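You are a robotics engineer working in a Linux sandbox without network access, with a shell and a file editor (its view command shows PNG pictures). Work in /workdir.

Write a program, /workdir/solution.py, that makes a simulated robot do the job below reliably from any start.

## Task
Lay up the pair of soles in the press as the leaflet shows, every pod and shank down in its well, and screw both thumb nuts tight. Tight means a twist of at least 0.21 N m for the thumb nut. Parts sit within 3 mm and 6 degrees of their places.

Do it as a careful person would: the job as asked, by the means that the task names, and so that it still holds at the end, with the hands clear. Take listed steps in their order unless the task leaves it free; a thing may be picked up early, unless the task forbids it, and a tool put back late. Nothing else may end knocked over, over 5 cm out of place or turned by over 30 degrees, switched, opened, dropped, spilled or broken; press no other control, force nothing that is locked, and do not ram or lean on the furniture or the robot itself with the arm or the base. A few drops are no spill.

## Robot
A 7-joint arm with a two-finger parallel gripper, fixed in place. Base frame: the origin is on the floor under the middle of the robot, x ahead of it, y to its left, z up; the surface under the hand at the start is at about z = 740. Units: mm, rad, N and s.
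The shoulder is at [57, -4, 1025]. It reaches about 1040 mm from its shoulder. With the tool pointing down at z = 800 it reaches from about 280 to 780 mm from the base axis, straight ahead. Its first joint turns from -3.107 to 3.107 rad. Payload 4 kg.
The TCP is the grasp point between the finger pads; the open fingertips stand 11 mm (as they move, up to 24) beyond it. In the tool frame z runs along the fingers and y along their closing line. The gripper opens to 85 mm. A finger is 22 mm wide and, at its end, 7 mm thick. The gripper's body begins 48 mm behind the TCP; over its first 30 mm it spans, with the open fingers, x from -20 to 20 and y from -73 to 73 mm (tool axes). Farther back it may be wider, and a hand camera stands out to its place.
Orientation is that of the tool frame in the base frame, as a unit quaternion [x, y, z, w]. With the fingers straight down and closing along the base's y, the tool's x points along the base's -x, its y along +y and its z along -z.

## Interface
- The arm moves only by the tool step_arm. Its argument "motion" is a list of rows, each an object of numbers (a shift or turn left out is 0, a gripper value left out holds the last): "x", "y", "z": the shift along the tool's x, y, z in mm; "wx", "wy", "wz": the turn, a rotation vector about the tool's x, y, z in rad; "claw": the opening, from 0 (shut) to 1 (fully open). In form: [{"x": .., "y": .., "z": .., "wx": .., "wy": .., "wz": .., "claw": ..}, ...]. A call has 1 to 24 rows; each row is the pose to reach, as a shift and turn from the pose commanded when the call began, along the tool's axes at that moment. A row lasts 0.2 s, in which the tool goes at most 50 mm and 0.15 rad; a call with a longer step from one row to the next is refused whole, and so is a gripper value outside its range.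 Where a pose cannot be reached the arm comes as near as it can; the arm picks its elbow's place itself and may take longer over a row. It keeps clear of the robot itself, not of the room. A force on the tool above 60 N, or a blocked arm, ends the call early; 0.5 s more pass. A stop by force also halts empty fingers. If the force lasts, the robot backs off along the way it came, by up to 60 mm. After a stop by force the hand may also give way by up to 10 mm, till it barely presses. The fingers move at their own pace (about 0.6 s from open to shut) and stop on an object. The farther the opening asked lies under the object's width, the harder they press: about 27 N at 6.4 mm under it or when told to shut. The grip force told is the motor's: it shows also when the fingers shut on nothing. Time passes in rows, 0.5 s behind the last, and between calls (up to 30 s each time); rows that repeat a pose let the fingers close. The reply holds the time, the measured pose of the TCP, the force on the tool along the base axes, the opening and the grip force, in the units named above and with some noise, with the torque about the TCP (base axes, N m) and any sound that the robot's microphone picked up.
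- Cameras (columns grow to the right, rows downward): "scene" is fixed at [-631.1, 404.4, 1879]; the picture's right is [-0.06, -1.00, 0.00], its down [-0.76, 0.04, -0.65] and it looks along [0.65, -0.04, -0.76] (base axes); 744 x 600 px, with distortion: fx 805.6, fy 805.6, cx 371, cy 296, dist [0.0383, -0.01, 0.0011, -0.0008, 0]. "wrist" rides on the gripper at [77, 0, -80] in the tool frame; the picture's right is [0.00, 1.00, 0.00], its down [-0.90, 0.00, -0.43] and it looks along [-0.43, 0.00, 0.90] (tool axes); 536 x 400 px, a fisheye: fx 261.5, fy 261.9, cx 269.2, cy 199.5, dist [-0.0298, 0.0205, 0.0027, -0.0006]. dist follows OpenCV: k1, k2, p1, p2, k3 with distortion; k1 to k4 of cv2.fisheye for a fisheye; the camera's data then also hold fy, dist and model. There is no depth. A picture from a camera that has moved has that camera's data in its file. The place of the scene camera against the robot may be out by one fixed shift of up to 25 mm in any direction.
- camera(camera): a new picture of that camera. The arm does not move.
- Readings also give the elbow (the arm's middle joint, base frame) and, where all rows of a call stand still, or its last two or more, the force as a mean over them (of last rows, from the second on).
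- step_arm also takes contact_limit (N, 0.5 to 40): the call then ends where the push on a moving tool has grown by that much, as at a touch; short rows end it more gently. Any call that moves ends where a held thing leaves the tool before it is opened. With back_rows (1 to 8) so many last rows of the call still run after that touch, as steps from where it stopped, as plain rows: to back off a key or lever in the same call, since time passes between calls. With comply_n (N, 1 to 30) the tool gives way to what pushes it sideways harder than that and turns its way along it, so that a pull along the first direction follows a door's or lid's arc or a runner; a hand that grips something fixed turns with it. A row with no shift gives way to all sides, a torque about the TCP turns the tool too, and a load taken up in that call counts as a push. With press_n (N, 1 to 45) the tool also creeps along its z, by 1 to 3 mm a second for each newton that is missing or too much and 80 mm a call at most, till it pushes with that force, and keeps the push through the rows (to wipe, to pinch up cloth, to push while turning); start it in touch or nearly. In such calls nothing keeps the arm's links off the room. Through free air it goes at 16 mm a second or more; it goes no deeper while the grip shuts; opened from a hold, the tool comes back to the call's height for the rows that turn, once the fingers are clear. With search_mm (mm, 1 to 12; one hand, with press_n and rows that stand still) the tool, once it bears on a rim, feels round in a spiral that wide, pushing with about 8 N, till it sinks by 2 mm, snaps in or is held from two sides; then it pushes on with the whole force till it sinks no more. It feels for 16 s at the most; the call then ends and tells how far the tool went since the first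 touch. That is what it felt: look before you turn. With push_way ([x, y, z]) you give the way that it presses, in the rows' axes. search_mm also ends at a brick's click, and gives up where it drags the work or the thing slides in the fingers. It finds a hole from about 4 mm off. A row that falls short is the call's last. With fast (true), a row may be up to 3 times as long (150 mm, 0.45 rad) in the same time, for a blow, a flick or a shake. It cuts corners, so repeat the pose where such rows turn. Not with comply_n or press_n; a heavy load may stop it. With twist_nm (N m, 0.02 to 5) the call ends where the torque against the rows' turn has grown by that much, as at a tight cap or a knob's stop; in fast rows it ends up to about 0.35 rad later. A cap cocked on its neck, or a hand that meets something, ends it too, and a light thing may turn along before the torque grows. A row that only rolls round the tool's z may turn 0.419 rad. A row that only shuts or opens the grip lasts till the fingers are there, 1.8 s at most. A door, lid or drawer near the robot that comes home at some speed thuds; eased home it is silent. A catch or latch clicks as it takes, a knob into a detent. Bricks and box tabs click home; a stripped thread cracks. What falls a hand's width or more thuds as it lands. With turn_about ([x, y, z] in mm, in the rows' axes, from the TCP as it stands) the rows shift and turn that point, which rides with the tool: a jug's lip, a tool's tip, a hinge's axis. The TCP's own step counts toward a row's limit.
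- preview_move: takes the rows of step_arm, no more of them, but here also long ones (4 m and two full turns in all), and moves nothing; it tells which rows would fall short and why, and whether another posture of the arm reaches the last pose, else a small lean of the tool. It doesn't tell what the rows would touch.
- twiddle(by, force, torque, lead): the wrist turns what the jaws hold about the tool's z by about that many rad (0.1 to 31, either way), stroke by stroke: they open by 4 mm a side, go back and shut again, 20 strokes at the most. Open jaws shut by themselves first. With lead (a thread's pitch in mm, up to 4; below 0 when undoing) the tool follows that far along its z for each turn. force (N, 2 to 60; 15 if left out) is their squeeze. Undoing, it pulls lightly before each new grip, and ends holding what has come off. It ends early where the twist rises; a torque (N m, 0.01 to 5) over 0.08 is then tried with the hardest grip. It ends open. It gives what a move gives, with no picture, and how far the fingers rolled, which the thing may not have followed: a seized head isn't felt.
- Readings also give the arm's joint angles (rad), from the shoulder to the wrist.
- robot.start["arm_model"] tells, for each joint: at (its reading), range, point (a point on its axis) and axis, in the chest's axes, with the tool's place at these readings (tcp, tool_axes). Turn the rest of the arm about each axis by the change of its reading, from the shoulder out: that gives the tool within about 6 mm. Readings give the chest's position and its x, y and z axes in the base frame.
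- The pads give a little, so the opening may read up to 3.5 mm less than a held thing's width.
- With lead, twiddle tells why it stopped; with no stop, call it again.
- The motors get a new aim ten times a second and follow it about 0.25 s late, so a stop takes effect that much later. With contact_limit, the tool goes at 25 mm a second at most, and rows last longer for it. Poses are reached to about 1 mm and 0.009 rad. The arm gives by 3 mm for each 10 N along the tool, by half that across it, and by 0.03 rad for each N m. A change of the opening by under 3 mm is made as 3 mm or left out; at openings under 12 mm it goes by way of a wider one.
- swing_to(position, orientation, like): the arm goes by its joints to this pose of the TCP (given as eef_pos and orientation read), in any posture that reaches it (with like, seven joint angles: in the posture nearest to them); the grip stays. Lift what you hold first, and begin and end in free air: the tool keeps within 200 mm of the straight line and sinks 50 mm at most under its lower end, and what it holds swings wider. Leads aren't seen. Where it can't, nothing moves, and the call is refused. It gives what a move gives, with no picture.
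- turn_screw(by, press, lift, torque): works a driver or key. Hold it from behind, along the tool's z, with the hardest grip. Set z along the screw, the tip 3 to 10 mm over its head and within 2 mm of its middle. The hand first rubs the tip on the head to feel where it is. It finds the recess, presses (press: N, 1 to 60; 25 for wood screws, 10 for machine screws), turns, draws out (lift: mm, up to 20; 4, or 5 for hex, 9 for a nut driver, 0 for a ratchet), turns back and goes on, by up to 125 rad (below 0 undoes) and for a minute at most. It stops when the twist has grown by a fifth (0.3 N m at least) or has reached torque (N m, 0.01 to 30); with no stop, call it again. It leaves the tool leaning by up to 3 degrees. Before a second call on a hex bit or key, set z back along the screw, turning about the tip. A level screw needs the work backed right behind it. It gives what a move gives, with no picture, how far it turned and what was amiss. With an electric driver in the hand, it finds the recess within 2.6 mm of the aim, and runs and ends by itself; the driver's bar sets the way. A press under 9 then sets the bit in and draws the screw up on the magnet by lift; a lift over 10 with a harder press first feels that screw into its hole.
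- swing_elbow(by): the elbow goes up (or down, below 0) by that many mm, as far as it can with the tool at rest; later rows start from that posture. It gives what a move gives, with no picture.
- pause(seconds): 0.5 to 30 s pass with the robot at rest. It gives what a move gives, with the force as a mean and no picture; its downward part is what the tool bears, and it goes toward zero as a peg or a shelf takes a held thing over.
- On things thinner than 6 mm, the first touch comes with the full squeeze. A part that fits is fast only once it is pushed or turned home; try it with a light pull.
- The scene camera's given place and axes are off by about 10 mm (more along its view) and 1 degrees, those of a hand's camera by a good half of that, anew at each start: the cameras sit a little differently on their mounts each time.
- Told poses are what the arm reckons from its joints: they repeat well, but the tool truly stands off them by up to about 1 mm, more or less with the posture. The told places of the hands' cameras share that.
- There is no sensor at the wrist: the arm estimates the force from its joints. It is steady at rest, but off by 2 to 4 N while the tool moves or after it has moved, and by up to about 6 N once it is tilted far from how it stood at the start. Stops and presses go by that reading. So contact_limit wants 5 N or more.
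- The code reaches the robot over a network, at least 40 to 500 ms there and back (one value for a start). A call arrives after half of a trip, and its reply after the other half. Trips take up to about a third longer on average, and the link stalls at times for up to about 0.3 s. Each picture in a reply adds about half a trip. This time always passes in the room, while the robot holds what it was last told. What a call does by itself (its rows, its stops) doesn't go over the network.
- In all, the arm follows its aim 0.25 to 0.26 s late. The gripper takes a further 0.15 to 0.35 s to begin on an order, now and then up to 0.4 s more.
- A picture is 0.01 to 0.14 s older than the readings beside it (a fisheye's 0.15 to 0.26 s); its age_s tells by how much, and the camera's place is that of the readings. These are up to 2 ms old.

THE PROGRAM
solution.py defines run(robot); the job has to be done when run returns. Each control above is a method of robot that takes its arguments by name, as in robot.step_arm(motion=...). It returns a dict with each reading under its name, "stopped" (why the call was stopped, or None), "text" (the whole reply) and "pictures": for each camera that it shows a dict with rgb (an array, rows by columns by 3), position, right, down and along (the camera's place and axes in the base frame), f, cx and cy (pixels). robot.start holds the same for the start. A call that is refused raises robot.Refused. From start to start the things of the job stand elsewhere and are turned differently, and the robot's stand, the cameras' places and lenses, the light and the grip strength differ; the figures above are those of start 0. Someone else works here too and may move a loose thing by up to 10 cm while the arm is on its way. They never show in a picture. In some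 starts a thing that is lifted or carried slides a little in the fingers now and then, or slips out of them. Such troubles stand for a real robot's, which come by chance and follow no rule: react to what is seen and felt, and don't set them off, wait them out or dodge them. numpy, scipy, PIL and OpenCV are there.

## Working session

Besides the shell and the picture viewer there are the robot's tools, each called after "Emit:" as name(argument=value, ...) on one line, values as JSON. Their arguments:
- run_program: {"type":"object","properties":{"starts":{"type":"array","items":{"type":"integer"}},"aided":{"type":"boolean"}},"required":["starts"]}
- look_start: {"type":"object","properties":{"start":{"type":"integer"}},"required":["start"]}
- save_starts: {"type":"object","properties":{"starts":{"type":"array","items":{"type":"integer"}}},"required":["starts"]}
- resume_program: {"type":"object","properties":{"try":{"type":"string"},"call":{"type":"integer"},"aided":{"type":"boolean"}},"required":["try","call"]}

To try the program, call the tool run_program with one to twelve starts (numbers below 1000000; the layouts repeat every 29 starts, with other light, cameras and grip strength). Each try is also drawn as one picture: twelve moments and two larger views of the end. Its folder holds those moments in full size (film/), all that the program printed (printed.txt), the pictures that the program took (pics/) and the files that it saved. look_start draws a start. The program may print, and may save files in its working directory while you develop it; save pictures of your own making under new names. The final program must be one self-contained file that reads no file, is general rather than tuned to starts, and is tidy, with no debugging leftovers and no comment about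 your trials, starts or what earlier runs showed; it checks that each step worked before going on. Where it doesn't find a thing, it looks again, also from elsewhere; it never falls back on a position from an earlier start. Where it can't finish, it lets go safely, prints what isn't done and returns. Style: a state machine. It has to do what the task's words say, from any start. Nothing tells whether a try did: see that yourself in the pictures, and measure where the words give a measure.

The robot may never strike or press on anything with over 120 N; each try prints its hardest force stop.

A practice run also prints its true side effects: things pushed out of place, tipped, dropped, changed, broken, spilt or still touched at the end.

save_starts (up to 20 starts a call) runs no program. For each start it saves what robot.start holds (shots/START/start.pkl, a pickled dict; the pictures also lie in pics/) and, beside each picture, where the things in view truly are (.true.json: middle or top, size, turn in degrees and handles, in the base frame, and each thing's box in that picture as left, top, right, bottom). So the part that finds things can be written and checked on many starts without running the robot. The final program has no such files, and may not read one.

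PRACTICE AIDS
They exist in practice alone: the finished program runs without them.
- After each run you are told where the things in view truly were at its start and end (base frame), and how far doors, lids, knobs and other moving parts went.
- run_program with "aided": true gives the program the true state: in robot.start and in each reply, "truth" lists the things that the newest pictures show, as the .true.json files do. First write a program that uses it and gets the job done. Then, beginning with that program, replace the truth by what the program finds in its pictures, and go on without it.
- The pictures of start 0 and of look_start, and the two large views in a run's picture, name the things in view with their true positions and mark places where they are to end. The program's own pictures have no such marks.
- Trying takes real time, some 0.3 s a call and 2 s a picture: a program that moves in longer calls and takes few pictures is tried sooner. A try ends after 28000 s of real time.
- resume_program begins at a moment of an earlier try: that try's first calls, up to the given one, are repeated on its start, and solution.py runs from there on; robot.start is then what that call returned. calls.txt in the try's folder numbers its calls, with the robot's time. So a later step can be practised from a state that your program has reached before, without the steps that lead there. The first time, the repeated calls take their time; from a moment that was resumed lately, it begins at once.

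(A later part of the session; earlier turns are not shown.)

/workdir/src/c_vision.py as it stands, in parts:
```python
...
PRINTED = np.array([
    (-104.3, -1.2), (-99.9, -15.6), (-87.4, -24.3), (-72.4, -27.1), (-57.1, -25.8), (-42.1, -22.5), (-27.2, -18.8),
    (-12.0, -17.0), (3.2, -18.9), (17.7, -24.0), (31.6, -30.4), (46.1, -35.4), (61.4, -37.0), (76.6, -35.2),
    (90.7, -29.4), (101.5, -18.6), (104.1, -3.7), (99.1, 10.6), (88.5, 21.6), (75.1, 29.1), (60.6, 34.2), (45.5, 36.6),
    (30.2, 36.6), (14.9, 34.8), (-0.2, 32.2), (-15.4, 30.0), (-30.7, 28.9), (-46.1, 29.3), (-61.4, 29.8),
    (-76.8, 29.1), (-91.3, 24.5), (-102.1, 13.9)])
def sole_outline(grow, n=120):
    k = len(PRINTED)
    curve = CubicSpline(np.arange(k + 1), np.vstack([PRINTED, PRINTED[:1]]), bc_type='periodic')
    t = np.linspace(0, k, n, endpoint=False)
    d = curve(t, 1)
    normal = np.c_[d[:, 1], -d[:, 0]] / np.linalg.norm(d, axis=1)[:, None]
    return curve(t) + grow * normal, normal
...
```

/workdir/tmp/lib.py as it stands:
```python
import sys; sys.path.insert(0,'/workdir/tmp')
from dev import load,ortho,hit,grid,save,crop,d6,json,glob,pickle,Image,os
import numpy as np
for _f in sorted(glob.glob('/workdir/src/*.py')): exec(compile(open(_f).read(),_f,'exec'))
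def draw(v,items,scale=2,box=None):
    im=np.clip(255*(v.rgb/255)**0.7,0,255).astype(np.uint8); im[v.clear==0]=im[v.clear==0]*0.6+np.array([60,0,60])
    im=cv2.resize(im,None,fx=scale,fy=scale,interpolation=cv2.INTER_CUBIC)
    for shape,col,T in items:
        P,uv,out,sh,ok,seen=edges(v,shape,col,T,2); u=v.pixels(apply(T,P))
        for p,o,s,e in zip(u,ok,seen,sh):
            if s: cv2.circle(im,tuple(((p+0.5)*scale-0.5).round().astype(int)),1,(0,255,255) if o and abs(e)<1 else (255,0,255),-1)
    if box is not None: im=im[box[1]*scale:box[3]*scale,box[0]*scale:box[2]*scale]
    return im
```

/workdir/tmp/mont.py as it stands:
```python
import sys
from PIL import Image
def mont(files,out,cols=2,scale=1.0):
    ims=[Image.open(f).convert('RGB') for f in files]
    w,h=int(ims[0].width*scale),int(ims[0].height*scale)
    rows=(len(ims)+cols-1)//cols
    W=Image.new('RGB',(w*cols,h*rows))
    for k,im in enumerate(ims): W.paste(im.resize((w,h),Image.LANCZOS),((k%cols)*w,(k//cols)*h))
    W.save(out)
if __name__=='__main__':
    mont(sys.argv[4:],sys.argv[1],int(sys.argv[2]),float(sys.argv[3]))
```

View /workdir/start0/pics/000_scene.png

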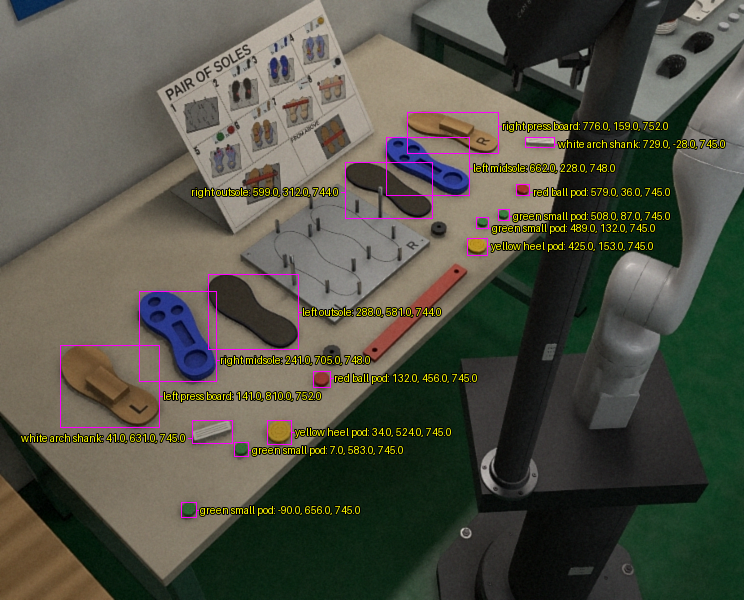

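```bash
cd /workdir && cat tmp/ba_plate.py tmp/shapes1.py tmp/ba2.py; tail -12 solution.py; ls runs/006_start8/pics runs/005_start0/pics | head -80; cat runs/006_start8/pics/001_wrist.json
```

```text
import sys; sys.path.insert(0,'/workdir/tmp')
from dev import *
from scipy.interpolate import CubicSpline
from scipy.optimize import least_squares
from scipy.ndimage import gaussian_filter1d
import pickle
fs=sorted(glob.glob('runs/004_start0/pics/*_wrist.png'))[1:18]
D=[load(f) for f in fs]; TC=[cam_pose(d) for d in D]; L=Lens(D[0])
G=[np.log(d['rgb'].astype(np.float32).mean(2)+5) for d in D]
uv=np.array([(94,208),(100,180),(120,160),(150,152),(200,154),(250,154),(300,148),(350,139),(385,136),(430,143),(470,162),(500,192),(508,225),(500,252),(470,277),(425,286),(380,279),(340,261),(305,247),(275,243),(240,250),(200,261),(160,264),(125,257),(101,237)],float)
c0=np.c_[(uv[:,0]-302)*.5,(320-uv[:,1])*.5]
def spl(c,n):
    cc=np.vstack([c,c[:1]]); s=np.r_[0,np.cumsum(np.linalg.norm(np.diff(cc,axis=0),axis=1))]
    sp=CubicSpline(s,cc,bc_type='periodic'); t=np.linspace(0,s[-1],n,endpoint=False); return sp(t),sp(t,1)
K=48
base,tb=spl(c0,K); nb=np.c_[-tb[:,1],tb[:,0]]; nb/=np.linalg.norm(nb,axis=1)[:,None]
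def model(off,n=200):
    c=base+nb*off[:,None]; cc=np.vstack([c,c[:1]]); sp=CubicSpline(np.arange(K+1),cc,bc_type='periodic'); t=np.linspace(0,K,n,endpoint=False)
    p,tg=sp(t),sp(t,1); tg/=np.linalg.norm(tg,axis=1)[:,None]
    P=np.vstack([p,p*[1,-1]]); Tg=np.vstack([tg,tg*[1,-1]])
    return np.c_[P,np.zeros(len(P))],np.c_[Tg,np.zeros(len(P))]
def d6(x): return pose(rotv(x[3:6]),x[:3])
def ridge(g,uv,nr,S):
    s=np.arange(-S-3,S+3.01,0.5); q=(uv[:,None]+nr[:,None]*s[None,:,None]).astype(np.float32)
    tg=np.c_[-nr[:,1],nr[:,0]].astype(np.float32)
    pr=sum(cv2.remap(g,q[...,0]+k*tg[:,:1],q[...,1]+k*tg[:,1:],cv2.INTER_CUBIC) for k in (-1,0,1))/3
    r=gaussian_filter1d(pr,1.8,axis=1,order=2)[:,6:-6]; s=s[6:-6]
    j=r[:,1:-1].argmax(1)+1; i=np.arange(len(uv)); a,b,c=r[i,j-1],r[i,j],r[i,j+1]
    o=s[j]+0.25*np.clip((a-c)/np.minimum(a-2*b+c,-1e-9),-1,1)
    ok=(b>0.004)&(uv[:,0]>6)&(uv[:,0]<530)&(uv[:,1]>6)&(uv[:,1]<394)&(np.hypot(uv[:,0]-269,uv[:,1]-200)<265)
    return o,ok
# coarse per view shift
Tf=pose(rotz(np.radians(45)),[436,416,0]); P,Tg=model(np.zeros(K))
obs=[]
for d,T,g in zip(D,TC,G):
    o=ortho(d,T,Tf,(-150,150),(-160,160),748,1.0); o=np.log(o.mean(2).astype(np.float32)+5)
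    r=np.clip(cv2.GaussianBlur(o,(0,0),3)-o,0,0.15); r=cv2.GaussianBlur(r,(0,0),1)
    tm=np.zeros((260,240),np.float32)
    for h in (P[:200],P[200:]): cv2.polylines(tm,[np.c_[h[:,0]+120,130-h[:,1]].round().astype(np.int32)],True,1)
    m=cv2.matchTemplate(r,tm-tm.mean(),cv2.TM_CCORR); j=np.unravel_index(m.argmax(),m.shape)
    sh=np.array([j[1]-30,30-j[0],748.])
    M=inv(T)@Tf@pose(None,sh)
    for S in (5,3,2):
        u=L.project(apply(M,P)); t=L.project(apply(M,P+Tg))-u; nr=np.c_[-t[:,1],t[:,0]]; nr/=np.linalg.norm(nr,axis=1)[:,None]
        o,ok=ridge(g,u,nr,S); q=u+nr*o[:,None]
        x=least_squares(lambda x:((L.project(apply(M@d6(x),P))-q)*nr).sum(1)[ok],np.zeros(6),loss='cauchy',f_scale=0.5,x_scale=[1,1,1,.01,.01,.01]).x
        M=M@d6(x)
    obs.append((q,nr,ok))
n=len(D)
def unpack(x): return x[:6],x[6:10],x[10:10+K],x[10+K:14+K],x[14+K:].reshape(n,6)
def lens(k):
    l=Lens(D[0]); l.fx*=1+k[0]; l.fy*=1+k[0]; l.cx+=k[1]; l.cy+=k[2]; l.k=l.k+[k[3],0,0,0]; return l
def Ms(x):
    dc,pp,off,k,e=unpack(x); Tp=pose(rotz(pp[3]),pp[:3])
    return [inv(T@d6(dc)@d6(ei))@Tp for T,ei in zip(TC,e)]
def res(x,kw):
    dc,pp,off,k,e=unpack(x); P,_=model(off); l=lens(k)
    r=[(((l.project(apply(M,P))-q)*nr).sum(1))[ok]/0.3 for M,(q,nr,ok) in zip(Ms(x),obs)]
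    r=np.concatenate(r); r=np.sign(r)*np.sqrt(2*np.log1p(r*r/2))
    return np.r_[r,(e/[.3,.3,.3,.0006,.0006,.0006]).ravel(),off/5,k*kw,(pp[2]-752)*100]
x=np.r_[np.zeros(6),436,416,748,np.radians(45),np.zeros(K),np.zeros(4),np.zeros(6*n)]
for it,kw in enumerate([1e5,1e5,1e5,np.array([50,.3,.3,50])]):
    x=least_squares(res,x,args=(kw,),x_scale='jac',max_nfev=15).x
    dc,pp,off,k,e=unpack(x); P,Tg=model(off); l=lens(k)
    obs=[];rs=[]
    for M,g in zip(Ms(x),G):
        u=l.project(apply(M,P)); t=l.project(apply(M,P+Tg))-u; nr=np.c_[-t[:,1],t[:,0]]; nr/=np.linalg.norm(nr,axis=1)[:,None]
        o,ok=ridge(g,u,nr,2); obs.append((u+nr*o[:,None],nr,ok)); rs.append(np.median(np.abs(o[ok])))
    print(dc[:3],dc[3:]*1000,pp,np.degrees(pp[3]),k,np.round(np.mean(rs),3),e.std(0)*[1,1,1,1e3,1e3,1e3])
    if it==2: pickle.dump(dict(dc=dc,pp=pp,P=P,e=e,Ms=Ms(x)),open('tmp/plate.pkl','wb')); print(P[:200].min(0),P[:200].max(0))
from lib import *
B=pickle.load(open('/workdir/tmp/plate.pkl','rb')); DC=d6(B['dc'])
a=np.radians(25.46); MT=pose(np.array([[0,1,0],[-np.cos(a),0,-np.sin(a)],[-np.sin(a),0,np.cos(a)]]).T,[77,0,-80])
f4=sorted(glob.glob('/workdir/runs/004_start0/pics/*_wrist.png'))[1:]; f5=sorted(glob.glob('/workdir/runs/005_start0/pics/*_wrist.png'))
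W=table_colour(load(f4[0]))
def V(f,gap=85): return View(load(f),gap,MT@DC,MT,W)
def shapefit(name,make,p0,col,vs,c,yaw,round_=False):
    T=pose(rotz(np.radians(yaw)),[*c,740]); p=np.array(p0,float)
    Ts=[fit([v],make(p),col,T,(30,30,0,0,0,0 if round_ else .5),(10,6,3,2)).T for v in vs]
    for it in range(4):
        ms=[edges(v,make(p),col,T,2) for v,T in zip(vs,Ts)]
        def res(x):
            sh=make(x[:len(p)]); r=[]
            for i,(v,T,(P,uv,out,_,ok,_)) in enumerate(zip(vs,Ts,ms)):
                e=x[len(p)+3*i:][:3]; Q=sh.P.copy(); Q[:,2]-=sh.drop*(P[:,2]<make_z-1e-6)
                r.append(((v.pixels(apply(T@nudge([e[0],e[1],0,0,0,e[2]/100]),Q))-uv)*out).sum(1)[ok])
            return np.r_[np.concatenate(r),x[len(p):]*0.05,(x[:len(p)]-p0)*0.05]
        make_z=make(p).P[:,2]
        x=least_squares(res,np.r_[p,np.zeros(3*len(vs))],loss='cauchy',f_scale=0.4).x
        Ts=[T@nudge([e[0],e[1],0,0,0,e[2]/100]) for T,e in zip(Ts,x[len(p):].reshape(-1,3))]; p=x[:len(p)]
    fs=[fit([v],make(p),col,T,reaches=(2,)) for v,T in zip(vs,Ts)]
    X=np.array([[*T[:2,3],np.degrees(np.arctan2(T[1,0],T[0,0]))] for T in Ts])
    print(name,p.round(2),'match',np.round([f.match for f in fs],2),'mean',X.mean(0).round(2),'sd',X.std(0).round(2))
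    return make(p),Ts
def sole(p,n=120):
    P,N=sole_outline(p[0],n); t=np.arange(n)/n*2*np.pi
    return P+N*(p[1]*np.cos(2*t)+p[2]*np.cos(4*t))[:,None],N
if __name__=='__main__':
    ims=[]
    vs=[V(f5[i]) for i in (29,30,31)]+[V(f4[i]) for i in (26,27,28)]
    mk=lambda p:Shape([(sole(p),WALL,17,p[3]),(circle(*p[4:7]),RIM,17,0),(rectangle(*p[7:11],16,5),RIM,17,0),(circle(*p[11:14]),RIM,17,0),(circle(*p[14:17]),RIM,17,0),(circle(*p[17:20]),RIM,17,0)])
    sh,Ts=shapefit('mid',mk,[2.4,0,0,17,-72.5,1,19.7,-11,5.3,61.5,20,49,-17,13.7,44,18,11.2,84.5,-8.5,11.2],'blue',vs,(662,228),45); ims.append(draw(vs[0],[(sh,'blue',Ts[0])]))
    vs=[V(f5[i]) for i in (32,33,34)]+[V(f4[i]) for i in (23,24,25)]
    sh,Ts=shapefit('out',lambda p:Shape([(sole(p),WALL,8,p[3])],-1),[2.4,0,0,8],'dark',vs,(599,312),43); ims.append(draw(vs[1],[(sh,'dark',Ts[1])]))
    vs=[V(f5[i]) for i in (35,36,37)]+[V(f4[i]) for i in (29,30,31)]
    sh,Ts=shapefit('board',lambda p:Shape([(sole(p),WALL,9,p[3])],-1),[2.4,0,0,9],'wood',vs,(776,159),55); ims.append(draw(vs[0],[(sh,'wood',Ts[0])]))
    o=[grid(ortho(dict(load(f5[i]),rgb=np.clip(v.rgb*1.3,0,255).astype(np.uint8)),v.T,T,(-60,50),(-35,25),25,0.2),(-60,50),(-35,25),0.2) for i,v,T in zip((35,36),vs,Ts)]
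    vs=[V(f5[i]) for i in (38,39,40)]+[V(f4[i]) for i in (35,36,37)]
    sh,Ts=shapefit('bar',lambda p:Shape([(rectangle(0,0,p[0],p[1],40,8),WALL,10,p[2]),(circle(p[3],0,p[4],16),RIM,10,0),(circle(-p[3],0,p[4],16),RIM,10,0)]),[270,28,10,119,4.8],'red',vs,(277,283),-43); ims.append(draw(vs[2],[(sh,'red',Ts[2])]))
    for nm,i0,c,r in [('yellow',4,(425,153),19),('green',7,(508,87),10.5),('red',10,(579,36),13)]:
        vs=[V(f5[i]) for i in range(i0,i0+3)]
        sh,Ts=shapefit(nm,lambda p:Shape([(circle(0,0,p[0]),WALL,p[1],p[2]),(circle(0,0,p[3]),LINE,10,0),(circle(0,0,p[4]),LINE,10,0)]),[r,9.5,9,r*.7,r*.35],nm,vs,c,0,True)
    vs=[V(f5[i]) for i in (13,14,15)]
    sh,Ts=shapefit('shank',lambda p:Shape([(rectangle(0,0,p[0],p[1],16,6),WALL,p[2],p[3])]+[(segment((-22,y),(22,y),10),LINE,10,0) for y in (-p[4],0,p[4])]),[60,18,10,10,4.5],'white',vs,(729,-28),81)
    vs=[V(f5[i]) for i in (1,2,3)]
    sh,Ts=shapefit('nut',lambda p:Shape([(circle(0,0,p[0],48),WALL,p[1],p[2]),(circle(0,0,p[3],20),RIM,15,0)]),[14.7,15,11,4],'dark',vs,(469,226),0,True)
    save([cv2.resize(i,None,fx=.75,fy=.75,interpolation=cv2.INTER_AREA) for i in ims]+o,2)
from shapes1 import *
Tp=pose(rotz(B['pp'][3]),B['pp'][:3])@pose(None,[1.7,0,0])
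def plate(p):
    P,N=sole_outline(0,160); P=(P+[0,54.75])*p[0]
    return Shape([((P,N),LINE,0,0),((P*[1,-1],N*[1,-1]),LINE,0,0)])
def mid(p,side=1): return Shape([(sole(p),WALL,17,p[3]),(circle(*p[4:7]),RIM,17,0),(rectangle(*p[7:11],16,5),RIM,17,0),(circle(*p[11:14]),RIM,17,0),(circle(*p[14:17]),RIM,17,0),(circle(*p[17:20]),RIM,17,0)],side)
pm=np.array([1.7,-0.12,-0.03,15.2,-72.41,1.04,19.57,-11.97,6.02,60.7,19.37,47.44,-15.75,13.63,42.43,18.92,11.11,82.13,-6.84,11.16])
f3=sorted(glob.glob('/workdir/runs/003_start0/pics/*_wrist.png'))[2:]
vs=[V(f) for f in f3+f4[:38]+f5[16:35]]
objs=[(plate,'dark',Tp),(mid,'blue',pose(rotz(np.radians(44.35)),[662.5,227.3,740])),(lambda p:mid(p,-1),'blue',pose(rotz(np.radians(29.4)),[241,705,740]))]
obs=[]
for i,v in enumerate(vs):
    for k,(mk,col,T) in enumerate(objs):
        sh=mk([1] if k==0 else pm); c=apply(inv(v.T),T[:3,3])
        if c[2]<0.55*np.linalg.norm(c) or np.linalg.norm(c)>400: continue
        f=fit([v],sh,col,T,(2,2,2,.01,.01,.01),(5,3,2))
        if f.seen<0.3 or f.match<0.75: continue
        P,uv,out,_,ok,_=edges(v,sh,col,f.T,2); obs.append((i,k,P[:,2]<sh.P[:,2]-1e-6,uv,out,ok))
n=len(vs); print(n,len(obs))
from scipy.sparse import lil_matrix
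def res(x,kw,parts=False):
    dc,s,p,po,k,e=x[:6],x[6:7],x[7:27],x[27:36].reshape(3,3),x[36:42],x[42:].reshape(n,6)
    l=Lens(load.cache); l.fx*=1+k[0]; l.fy*=1+k[0]+k[4]; l.cx+=k[1]; l.cy+=k[2]; l.k=l.k+[k[3],k[5],0,0]
    shs=[plate(s),mid(p),mid(p,-1)]; r=[]
    for i,j,low,uv,out,ok in obs:
        Q=shs[j].P.copy(); Q[:,2]-=shs[j].drop*low
        M=inv(vs[i].tool@nudge(e[i])@MT@nudge(dc))@objs[j][2]@nudge([po[j,0],po[j,1],0,0,0,po[j,2]])
        r.append(((l.project(apply(M,Q))-uv)*out).sum(1)[ok])
    r=np.concatenate(r)
    if parts: return r
    r=r/0.4; r=np.sign(r)*np.sqrt(2*np.log1p(r*r/2))
    return np.r_[r,(e/[.4,.4,.4,.0006,.0006,.0006]).ravel(),k*kw,(np.ptp(sole(p)[0][:,0])-214)*kw[0]*0+(np.ptp(sole(p)[0][:,0])-214)*LW]
load.cache=load(f4[0])
x=np.r_[B['dc'],1,pm,np.zeros(9+6+6*n)]
rows=np.concatenate([np.full(o[5].sum(),o[0]) for o in obs]+[np.repeat(np.arange(n),6),np.full(7,-1)])
def gn(x,kw):
    for it in range(6):
        r=res(x,kw); J=np.zeros((len(r),len(x)))
        for j in range(42):
            d=np.zeros(len(x)); d[j]=1e-5; J[:,j]=(res(x+d,kw)-r)/1e-5
        for j in range(6):
            d=np.zeros(len(x)); d[42+j::6]=1e-5; c=(res(x+d,kw)-r)/1e-5; m=np.where(rows>=0)[0]; J[m,42+6*rows[m]+j]=c[m]
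        x=x-np.linalg.solve(J.T@J+1e-9*np.eye(len(x)),J.T@r)
    return x
for LW,kw in [(0,np.full(6,1e5)),(50,np.full(6,1e5)),(0,np.array([50,.3,.3,50,100,50])),(50,np.array([50,.3,.3,50,100,50]))]:
    x=gn(x,kw); e=x[42:].reshape(n,6)
    print('cost',(res(x,kw)**2).sum().round(),'dc',x[:3],x[3:6]*1e3,'s',x[6].round(4),'len',np.ptp(sole(x[7:27])[0],axis=0),'k',x[36:42]*[1e3,1,1,1e3,1e3,1e3],'e',e.std(0)*[1,1,1,1e3,1e3,1e3],np.median(np.abs(res(x,kw,True))).round(3))
    print('  ',x[7:27].round(2),x[27:36])
            return pose(down(az + ro, ti), [J1[0] + r * np.cos(az), J1[1] + r * np.sin(az), z])
        d = b - a
        n = int(np.ceil(max(np.linalg.norm([d[0], d[1] * max(a[0], b[0]), d[2]]) / 46, np.hypot(d[1] + d[3], d[4]) / 0.135, 1)))
        return s.follow([at(k / n) for k in range(1, n + 1)] + [at(1)] * hold)
    def grip(s, gap):
        return s.rows([s.cmd], [gap / 85.0])
def run(robot):
    A=Arm(robot)
    for az in (-35,-5,22,50,80):
        a=np.radians(az); r=500
        A.travel([60+r*np.cos(a),r*np.sin(a),1050],0,0.35); robot.camera(camera='wrist')
        print(az,A.q,A.r['stopped'])
runs/005_start0/pics:
000_scene.json
000_scene.png
000_wrist.json
000_wrist.png
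005_wrist.json
005_wrist.png
010_wrist.json
010_wrist.png
016_wrist.json
016_wrist.png
021_wrist.json
021_wrist.png
026_wrist.json
026_wrist.png
032_wrist.json
032_wrist.png
037_wrist.json
037_wrist.png
042_wrist.json
042_wrist.png
049_wrist.json
049_wrist.png
054_wrist.json
054_wrist.png
059_wrist.json
059_wrist.png
066_wrist.json
066_wrist.png
071_wrist.json
071_wrist.png
076_wrist.json
076_wrist.png
082_wrist.json
082_wrist.png
087_wrist.json
087_wrist.png
092_wrist.json
092_wrist.png
098_wrist.json
098_wrist.png
103_wrist.json
103_wrist.png
107_wrist.json
107_wrist.png
113_wrist.json
113_wrist.png
120_wrist.json
120_wrist.png
124_wrist.json
124_wrist.png
129_wrist.json
129_wrist.png
133_wrist.json
133_wrist.png
139_wrist.json
139_wrist.png
143_wrist.json
143_wrist.png
148_wrist.json
148_wrist.png
154_wrist.json
154_wrist.png
158_wrist.json
158_wrist.png
164_wrist.json
164_wrist.png
168_wrist.json
168_wrist.png
173_wrist.json
173_wrist.png
178_wrist.json
178_wrist.png
183_wrist.json
183_wrist.png
187_wrist.json
187_wrist.png
191_wrist.json
191_wrist.png
196_wrist.jsoncat: runs/006_start8/pics/001_wrist.json: No such file or directory
```

```bash
cd /workdir && python tmp/mont.py tmp/a.png 3 1.0 $(ls runs/006_start8/pics/*wrist.png | head -6) && cat shots/8/pics/*scene.true.json | head -c 1500
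```

```text
{"time_s": 0.0, "things": [{"name": "left outsole", "centre": [288.0, 563.0, 744.0], "size": [78.0, 214.0, 8.0], "yaw": -43.0, "tilt": 0, "foot_top_z": [740.0, 748.0], "box": [292, 175, 393, 211]}, {"name": "left midsole", "centre": [675.0, 202.0, 748.0], "size": [78.0, 214.0, 17.0], "yaw": -44.0, "tilt": 0, "foot_top_z": [740.0, 757.0], "box": [418, 339, 553, 408]}, {"name": "left press board", "centre": [54.0, 708.0, 752.0], "size": [78.0, 214.0, 25.0], "yaw": 92.0, "tilt": 0, "foot_top_z": [740.0, 765.0], "box": [231, 123, 319, 152]}, {"name": "yellow heel pod", "centre": [85.0, 539.0, 745.0], "size": [38.0, 38.0, 10.0], "yaw": -54.0, "tilt": 0, "foot_top_z": [740.0, 750.0], "box": [240, 170, 258, 184]}, {"name": "red ball pod", "centre": [149.0, 419.0, 745.0], "size": [26.0, 26.0, 10.0], "yaw": 173.0, "tilt": 0, "foot_top_z": [740.0, 750.0], "box": [241, 210, 254, 221]}, {"name": "green small pod", "centre": [100.0, 439.0, 745.0], "size": [21.0, 21.0, 10.0], "yaw": -38.0, "tilt": 0, "foot_top_z": [740.0, 750.0], "box": [225, 199, 237, 209]}, {"name": "green small pod", "centre": [188.0, 455.0, 745.0], "size": [21.0, 21.0, 10.0], "yaw": 162.0, "tilt": 0, "foot_top_z": [740.0, 750.0], "box": [269, 205, 280, 215]}, {"name": "white arch shank", "centre": [-15.0, 570.0, 745.0], "size": [18.0, 60.0, 10.0], "yaw": -140.0, "tilt": 0, "foot_top_z": [740.0, 750.0], "box": [210, 151, 222, 170]}, {"name": "right outsole", "centre": [540.0, 251.0, 744.0], "size": [78.0, 214.0, 8.0], "
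```

View /workdir/tmp/a.png

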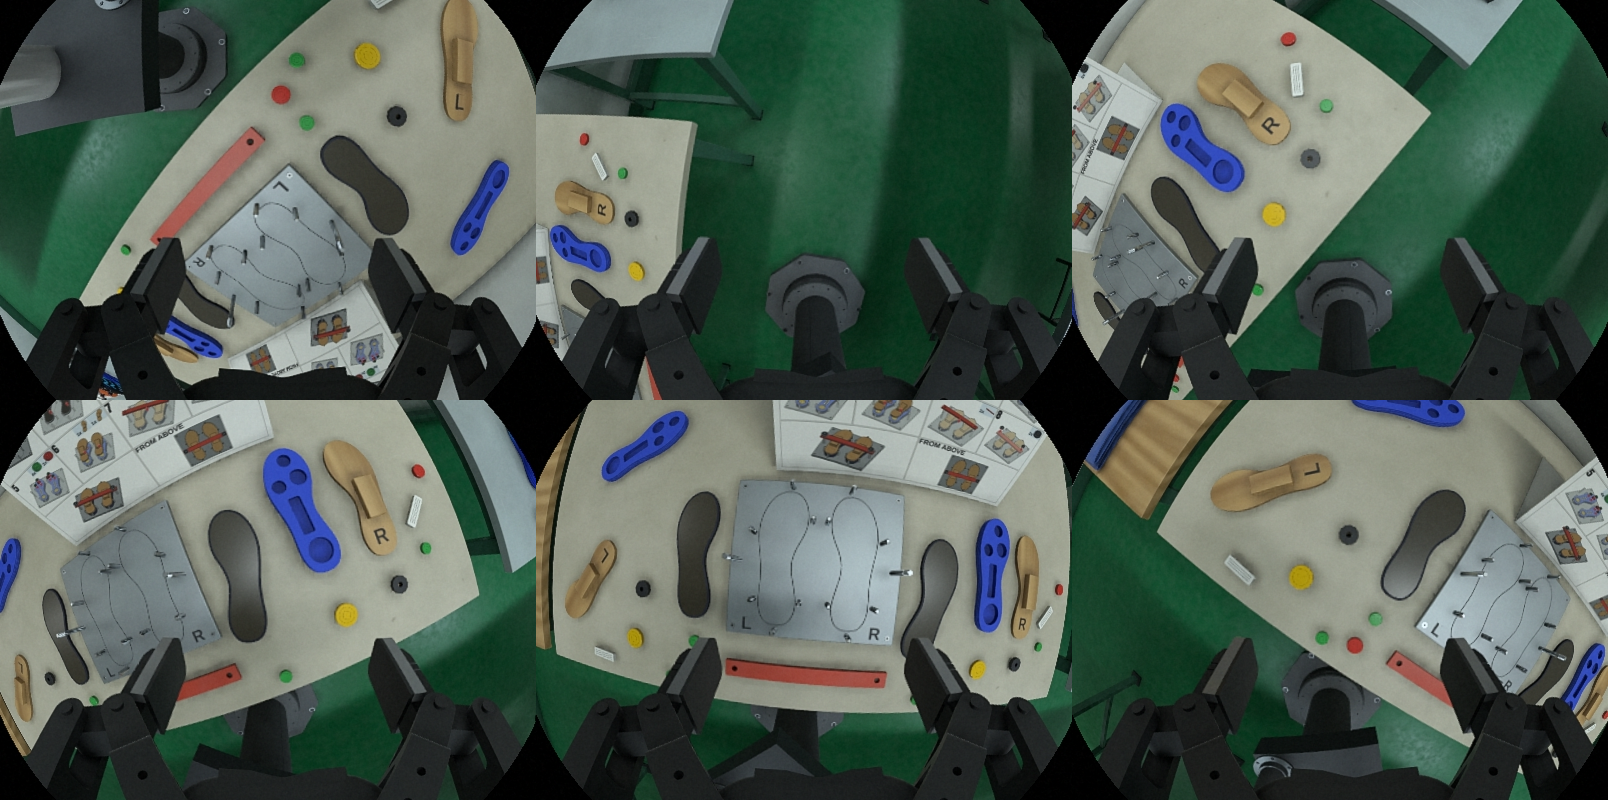

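```bash
cd /workdir && mkdir -p old && cp -r src old/src1 && python - <<'E'
import sys; sys.path.insert(0,'tmp')
from lib import *
import c_vision if False else None
E
python - <<'E'
import sys; sys.path.insert(0,'/workdir/tmp')
from lib import *
P,N=sole_outline(0,400)
for s,g in [(1.006,1.8),(1.006,1.9),(1.007,1.8)]:
    Q=P*s+g*N; print(s,g,Q.min(0),Q.max(0),np.ptp(Q,axis=0))
t=np.arange(400)/400*2*np.pi
Q0=P+N*(2.14+.33*np.cos(2*t)+.18*np.cos(4*t))[:,None]; print(Q0.min(0),Q0.max(0))
Q=P*1.006+1.85*N; print(np.round(((Q-Q0)*N).sum(1)[::20],2))
print((PRINTED*1.006).round(1).tolist())
for x in range(-50,20,4):
    lo=Q[Q[:,1]<3]; hi=Q[Q[:,1]>3]
    a=np.interp(x,*lo[np.argsort(lo[:,0])].T); b=np.interp(x,*hi[np.argsort(hi[:,0])].T); print(x,round(a,1),round(b,1),round(b-a,1))
m=np.zeros((1000,2400),np.uint8); cv2.fillPoly(m,[(Q*10+[1200,500]).astype(np.int32)],1); yy,xx=np.nonzero(m); print(xx.mean()/10-120,yy.mean()/10-50,m.sum()/100)
pins=np.array([(-65.4,21.2),(-65.7,91.3),(35.4,98.5),(57.6,10.9),(-111.3,55.6),(111.3,45.2)])*1.006
for p in pins: print(p.round(1),np.linalg.norm(Q+[0,55.1]-p,axis=1).min().round(2))
E
ls runs/006_start8/pics; cat runs/006_start8/pics/000_wrist.json
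```

```text
1.006 1.8 [-106.855  -39.022] [106.673  38.887] [213.528  77.909]
1.006 1.9 [-106.955  -39.122] [106.773  38.987] [213.728  78.109]
1.007 1.8 [-106.959  -39.059] [106.777  38.924] [213.737  77.983]
[-107.074  -38.96 ] [106.895  38.754]
[-0.18 -0.22 -0.09  0.03  0.01 -0.03  0.01  0.12  0.05 -0.12 -0.18 -0.15  0.09  0.2   0.12  0.05  0.11  0.12 -0.03 -0.14]
[[-104.9, -1.2], [-100.5, -15.7], [-87.9, -24.4], [-72.8, -27.3], [-57.4, -26.0], [-42.4, -22.6], [-27.4, -18.9], [-12.1, -17.1], [3.2, -19.0], [17.8, -24.1], [31.8, -30.6], [46.4, -35.6], [61.8, -37.2], [77.1, -35.4], [91.2, -29.6], [102.1, -18.7], [104.7, -3.7], [99.7, 10.7], [89.0, 21.7], [75.6, 29.3], [61.0, 34.4], [45.8, 36.8], [30.4, 36.8], [15.0, 35.0], [-0.2, 32.4], [-15.5, 30.2], [-30.9, 29.1], [-46.4, 29.5], [-61.8, 30.0], [-77.3, 29.3], [-91.8, 24.6], [-102.7, 14.0]]
-50 -26.4 31.5 57.9
-46 -25.5 31.3 56.8
-42 -24.5 31.1 55.6
-38 -23.4 31.0 54.4
-34 -22.4 30.9 53.3
-30 -21.4 30.9 52.3
-26 -20.5 31.1 51.6
-22 -19.8 31.4 51.2
-18 -19.3 31.8 51.0
-14 -19.0 32.2 51.2
-10 -19.0 32.7 51.7
-6 -19.3 33.3 52.6
-2 -19.8 34.0 53.8
2 -20.6 34.6 55.3
6 -21.7 35.4 57.1
10 -23.0 36.1 59.1
14 -24.5 36.7 61.3
18 -26.3 37.3 63.6
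3.7942558444625973 1.6133166607083567 12531.52
[-65.8  21.3] 4.87
[-66.1  91.8] 4.93
[35.6 99.1] 5.1
[57.9 11. ] 5.13
[-112.    55.9] 5.09
[112.   45.5] 5.36
000_scene.json
000_scene.png
000_wrist.json
000_wrist.png
004_wrist.json
004_wrist.png
007_wrist.json
007_wrist.png
009_wrist.json
009_wrist.png
012_wrist.json
012_wrist.png
014_wrist.json
014_wrist.png
{"position": [127.2, 408.8, 1108.2], "right": [-0.0015, 1.0, 0.0007], "down": [0.9024, 0.0011, 0.4308], "along": [0.4308, 0.0013, -0.9024], "f": 261.5, "cx": 269.2, "cy": 199.5, "fy": 261.9, "dist": [-0.0298, 0.0205, 0.0027, -0.0006], "model": "fisheye", "age_s": 0.176}  File "<stdin>", line 3
    import c_vision if False else None
                    ^^
SyntaxError: invalid syntax
```

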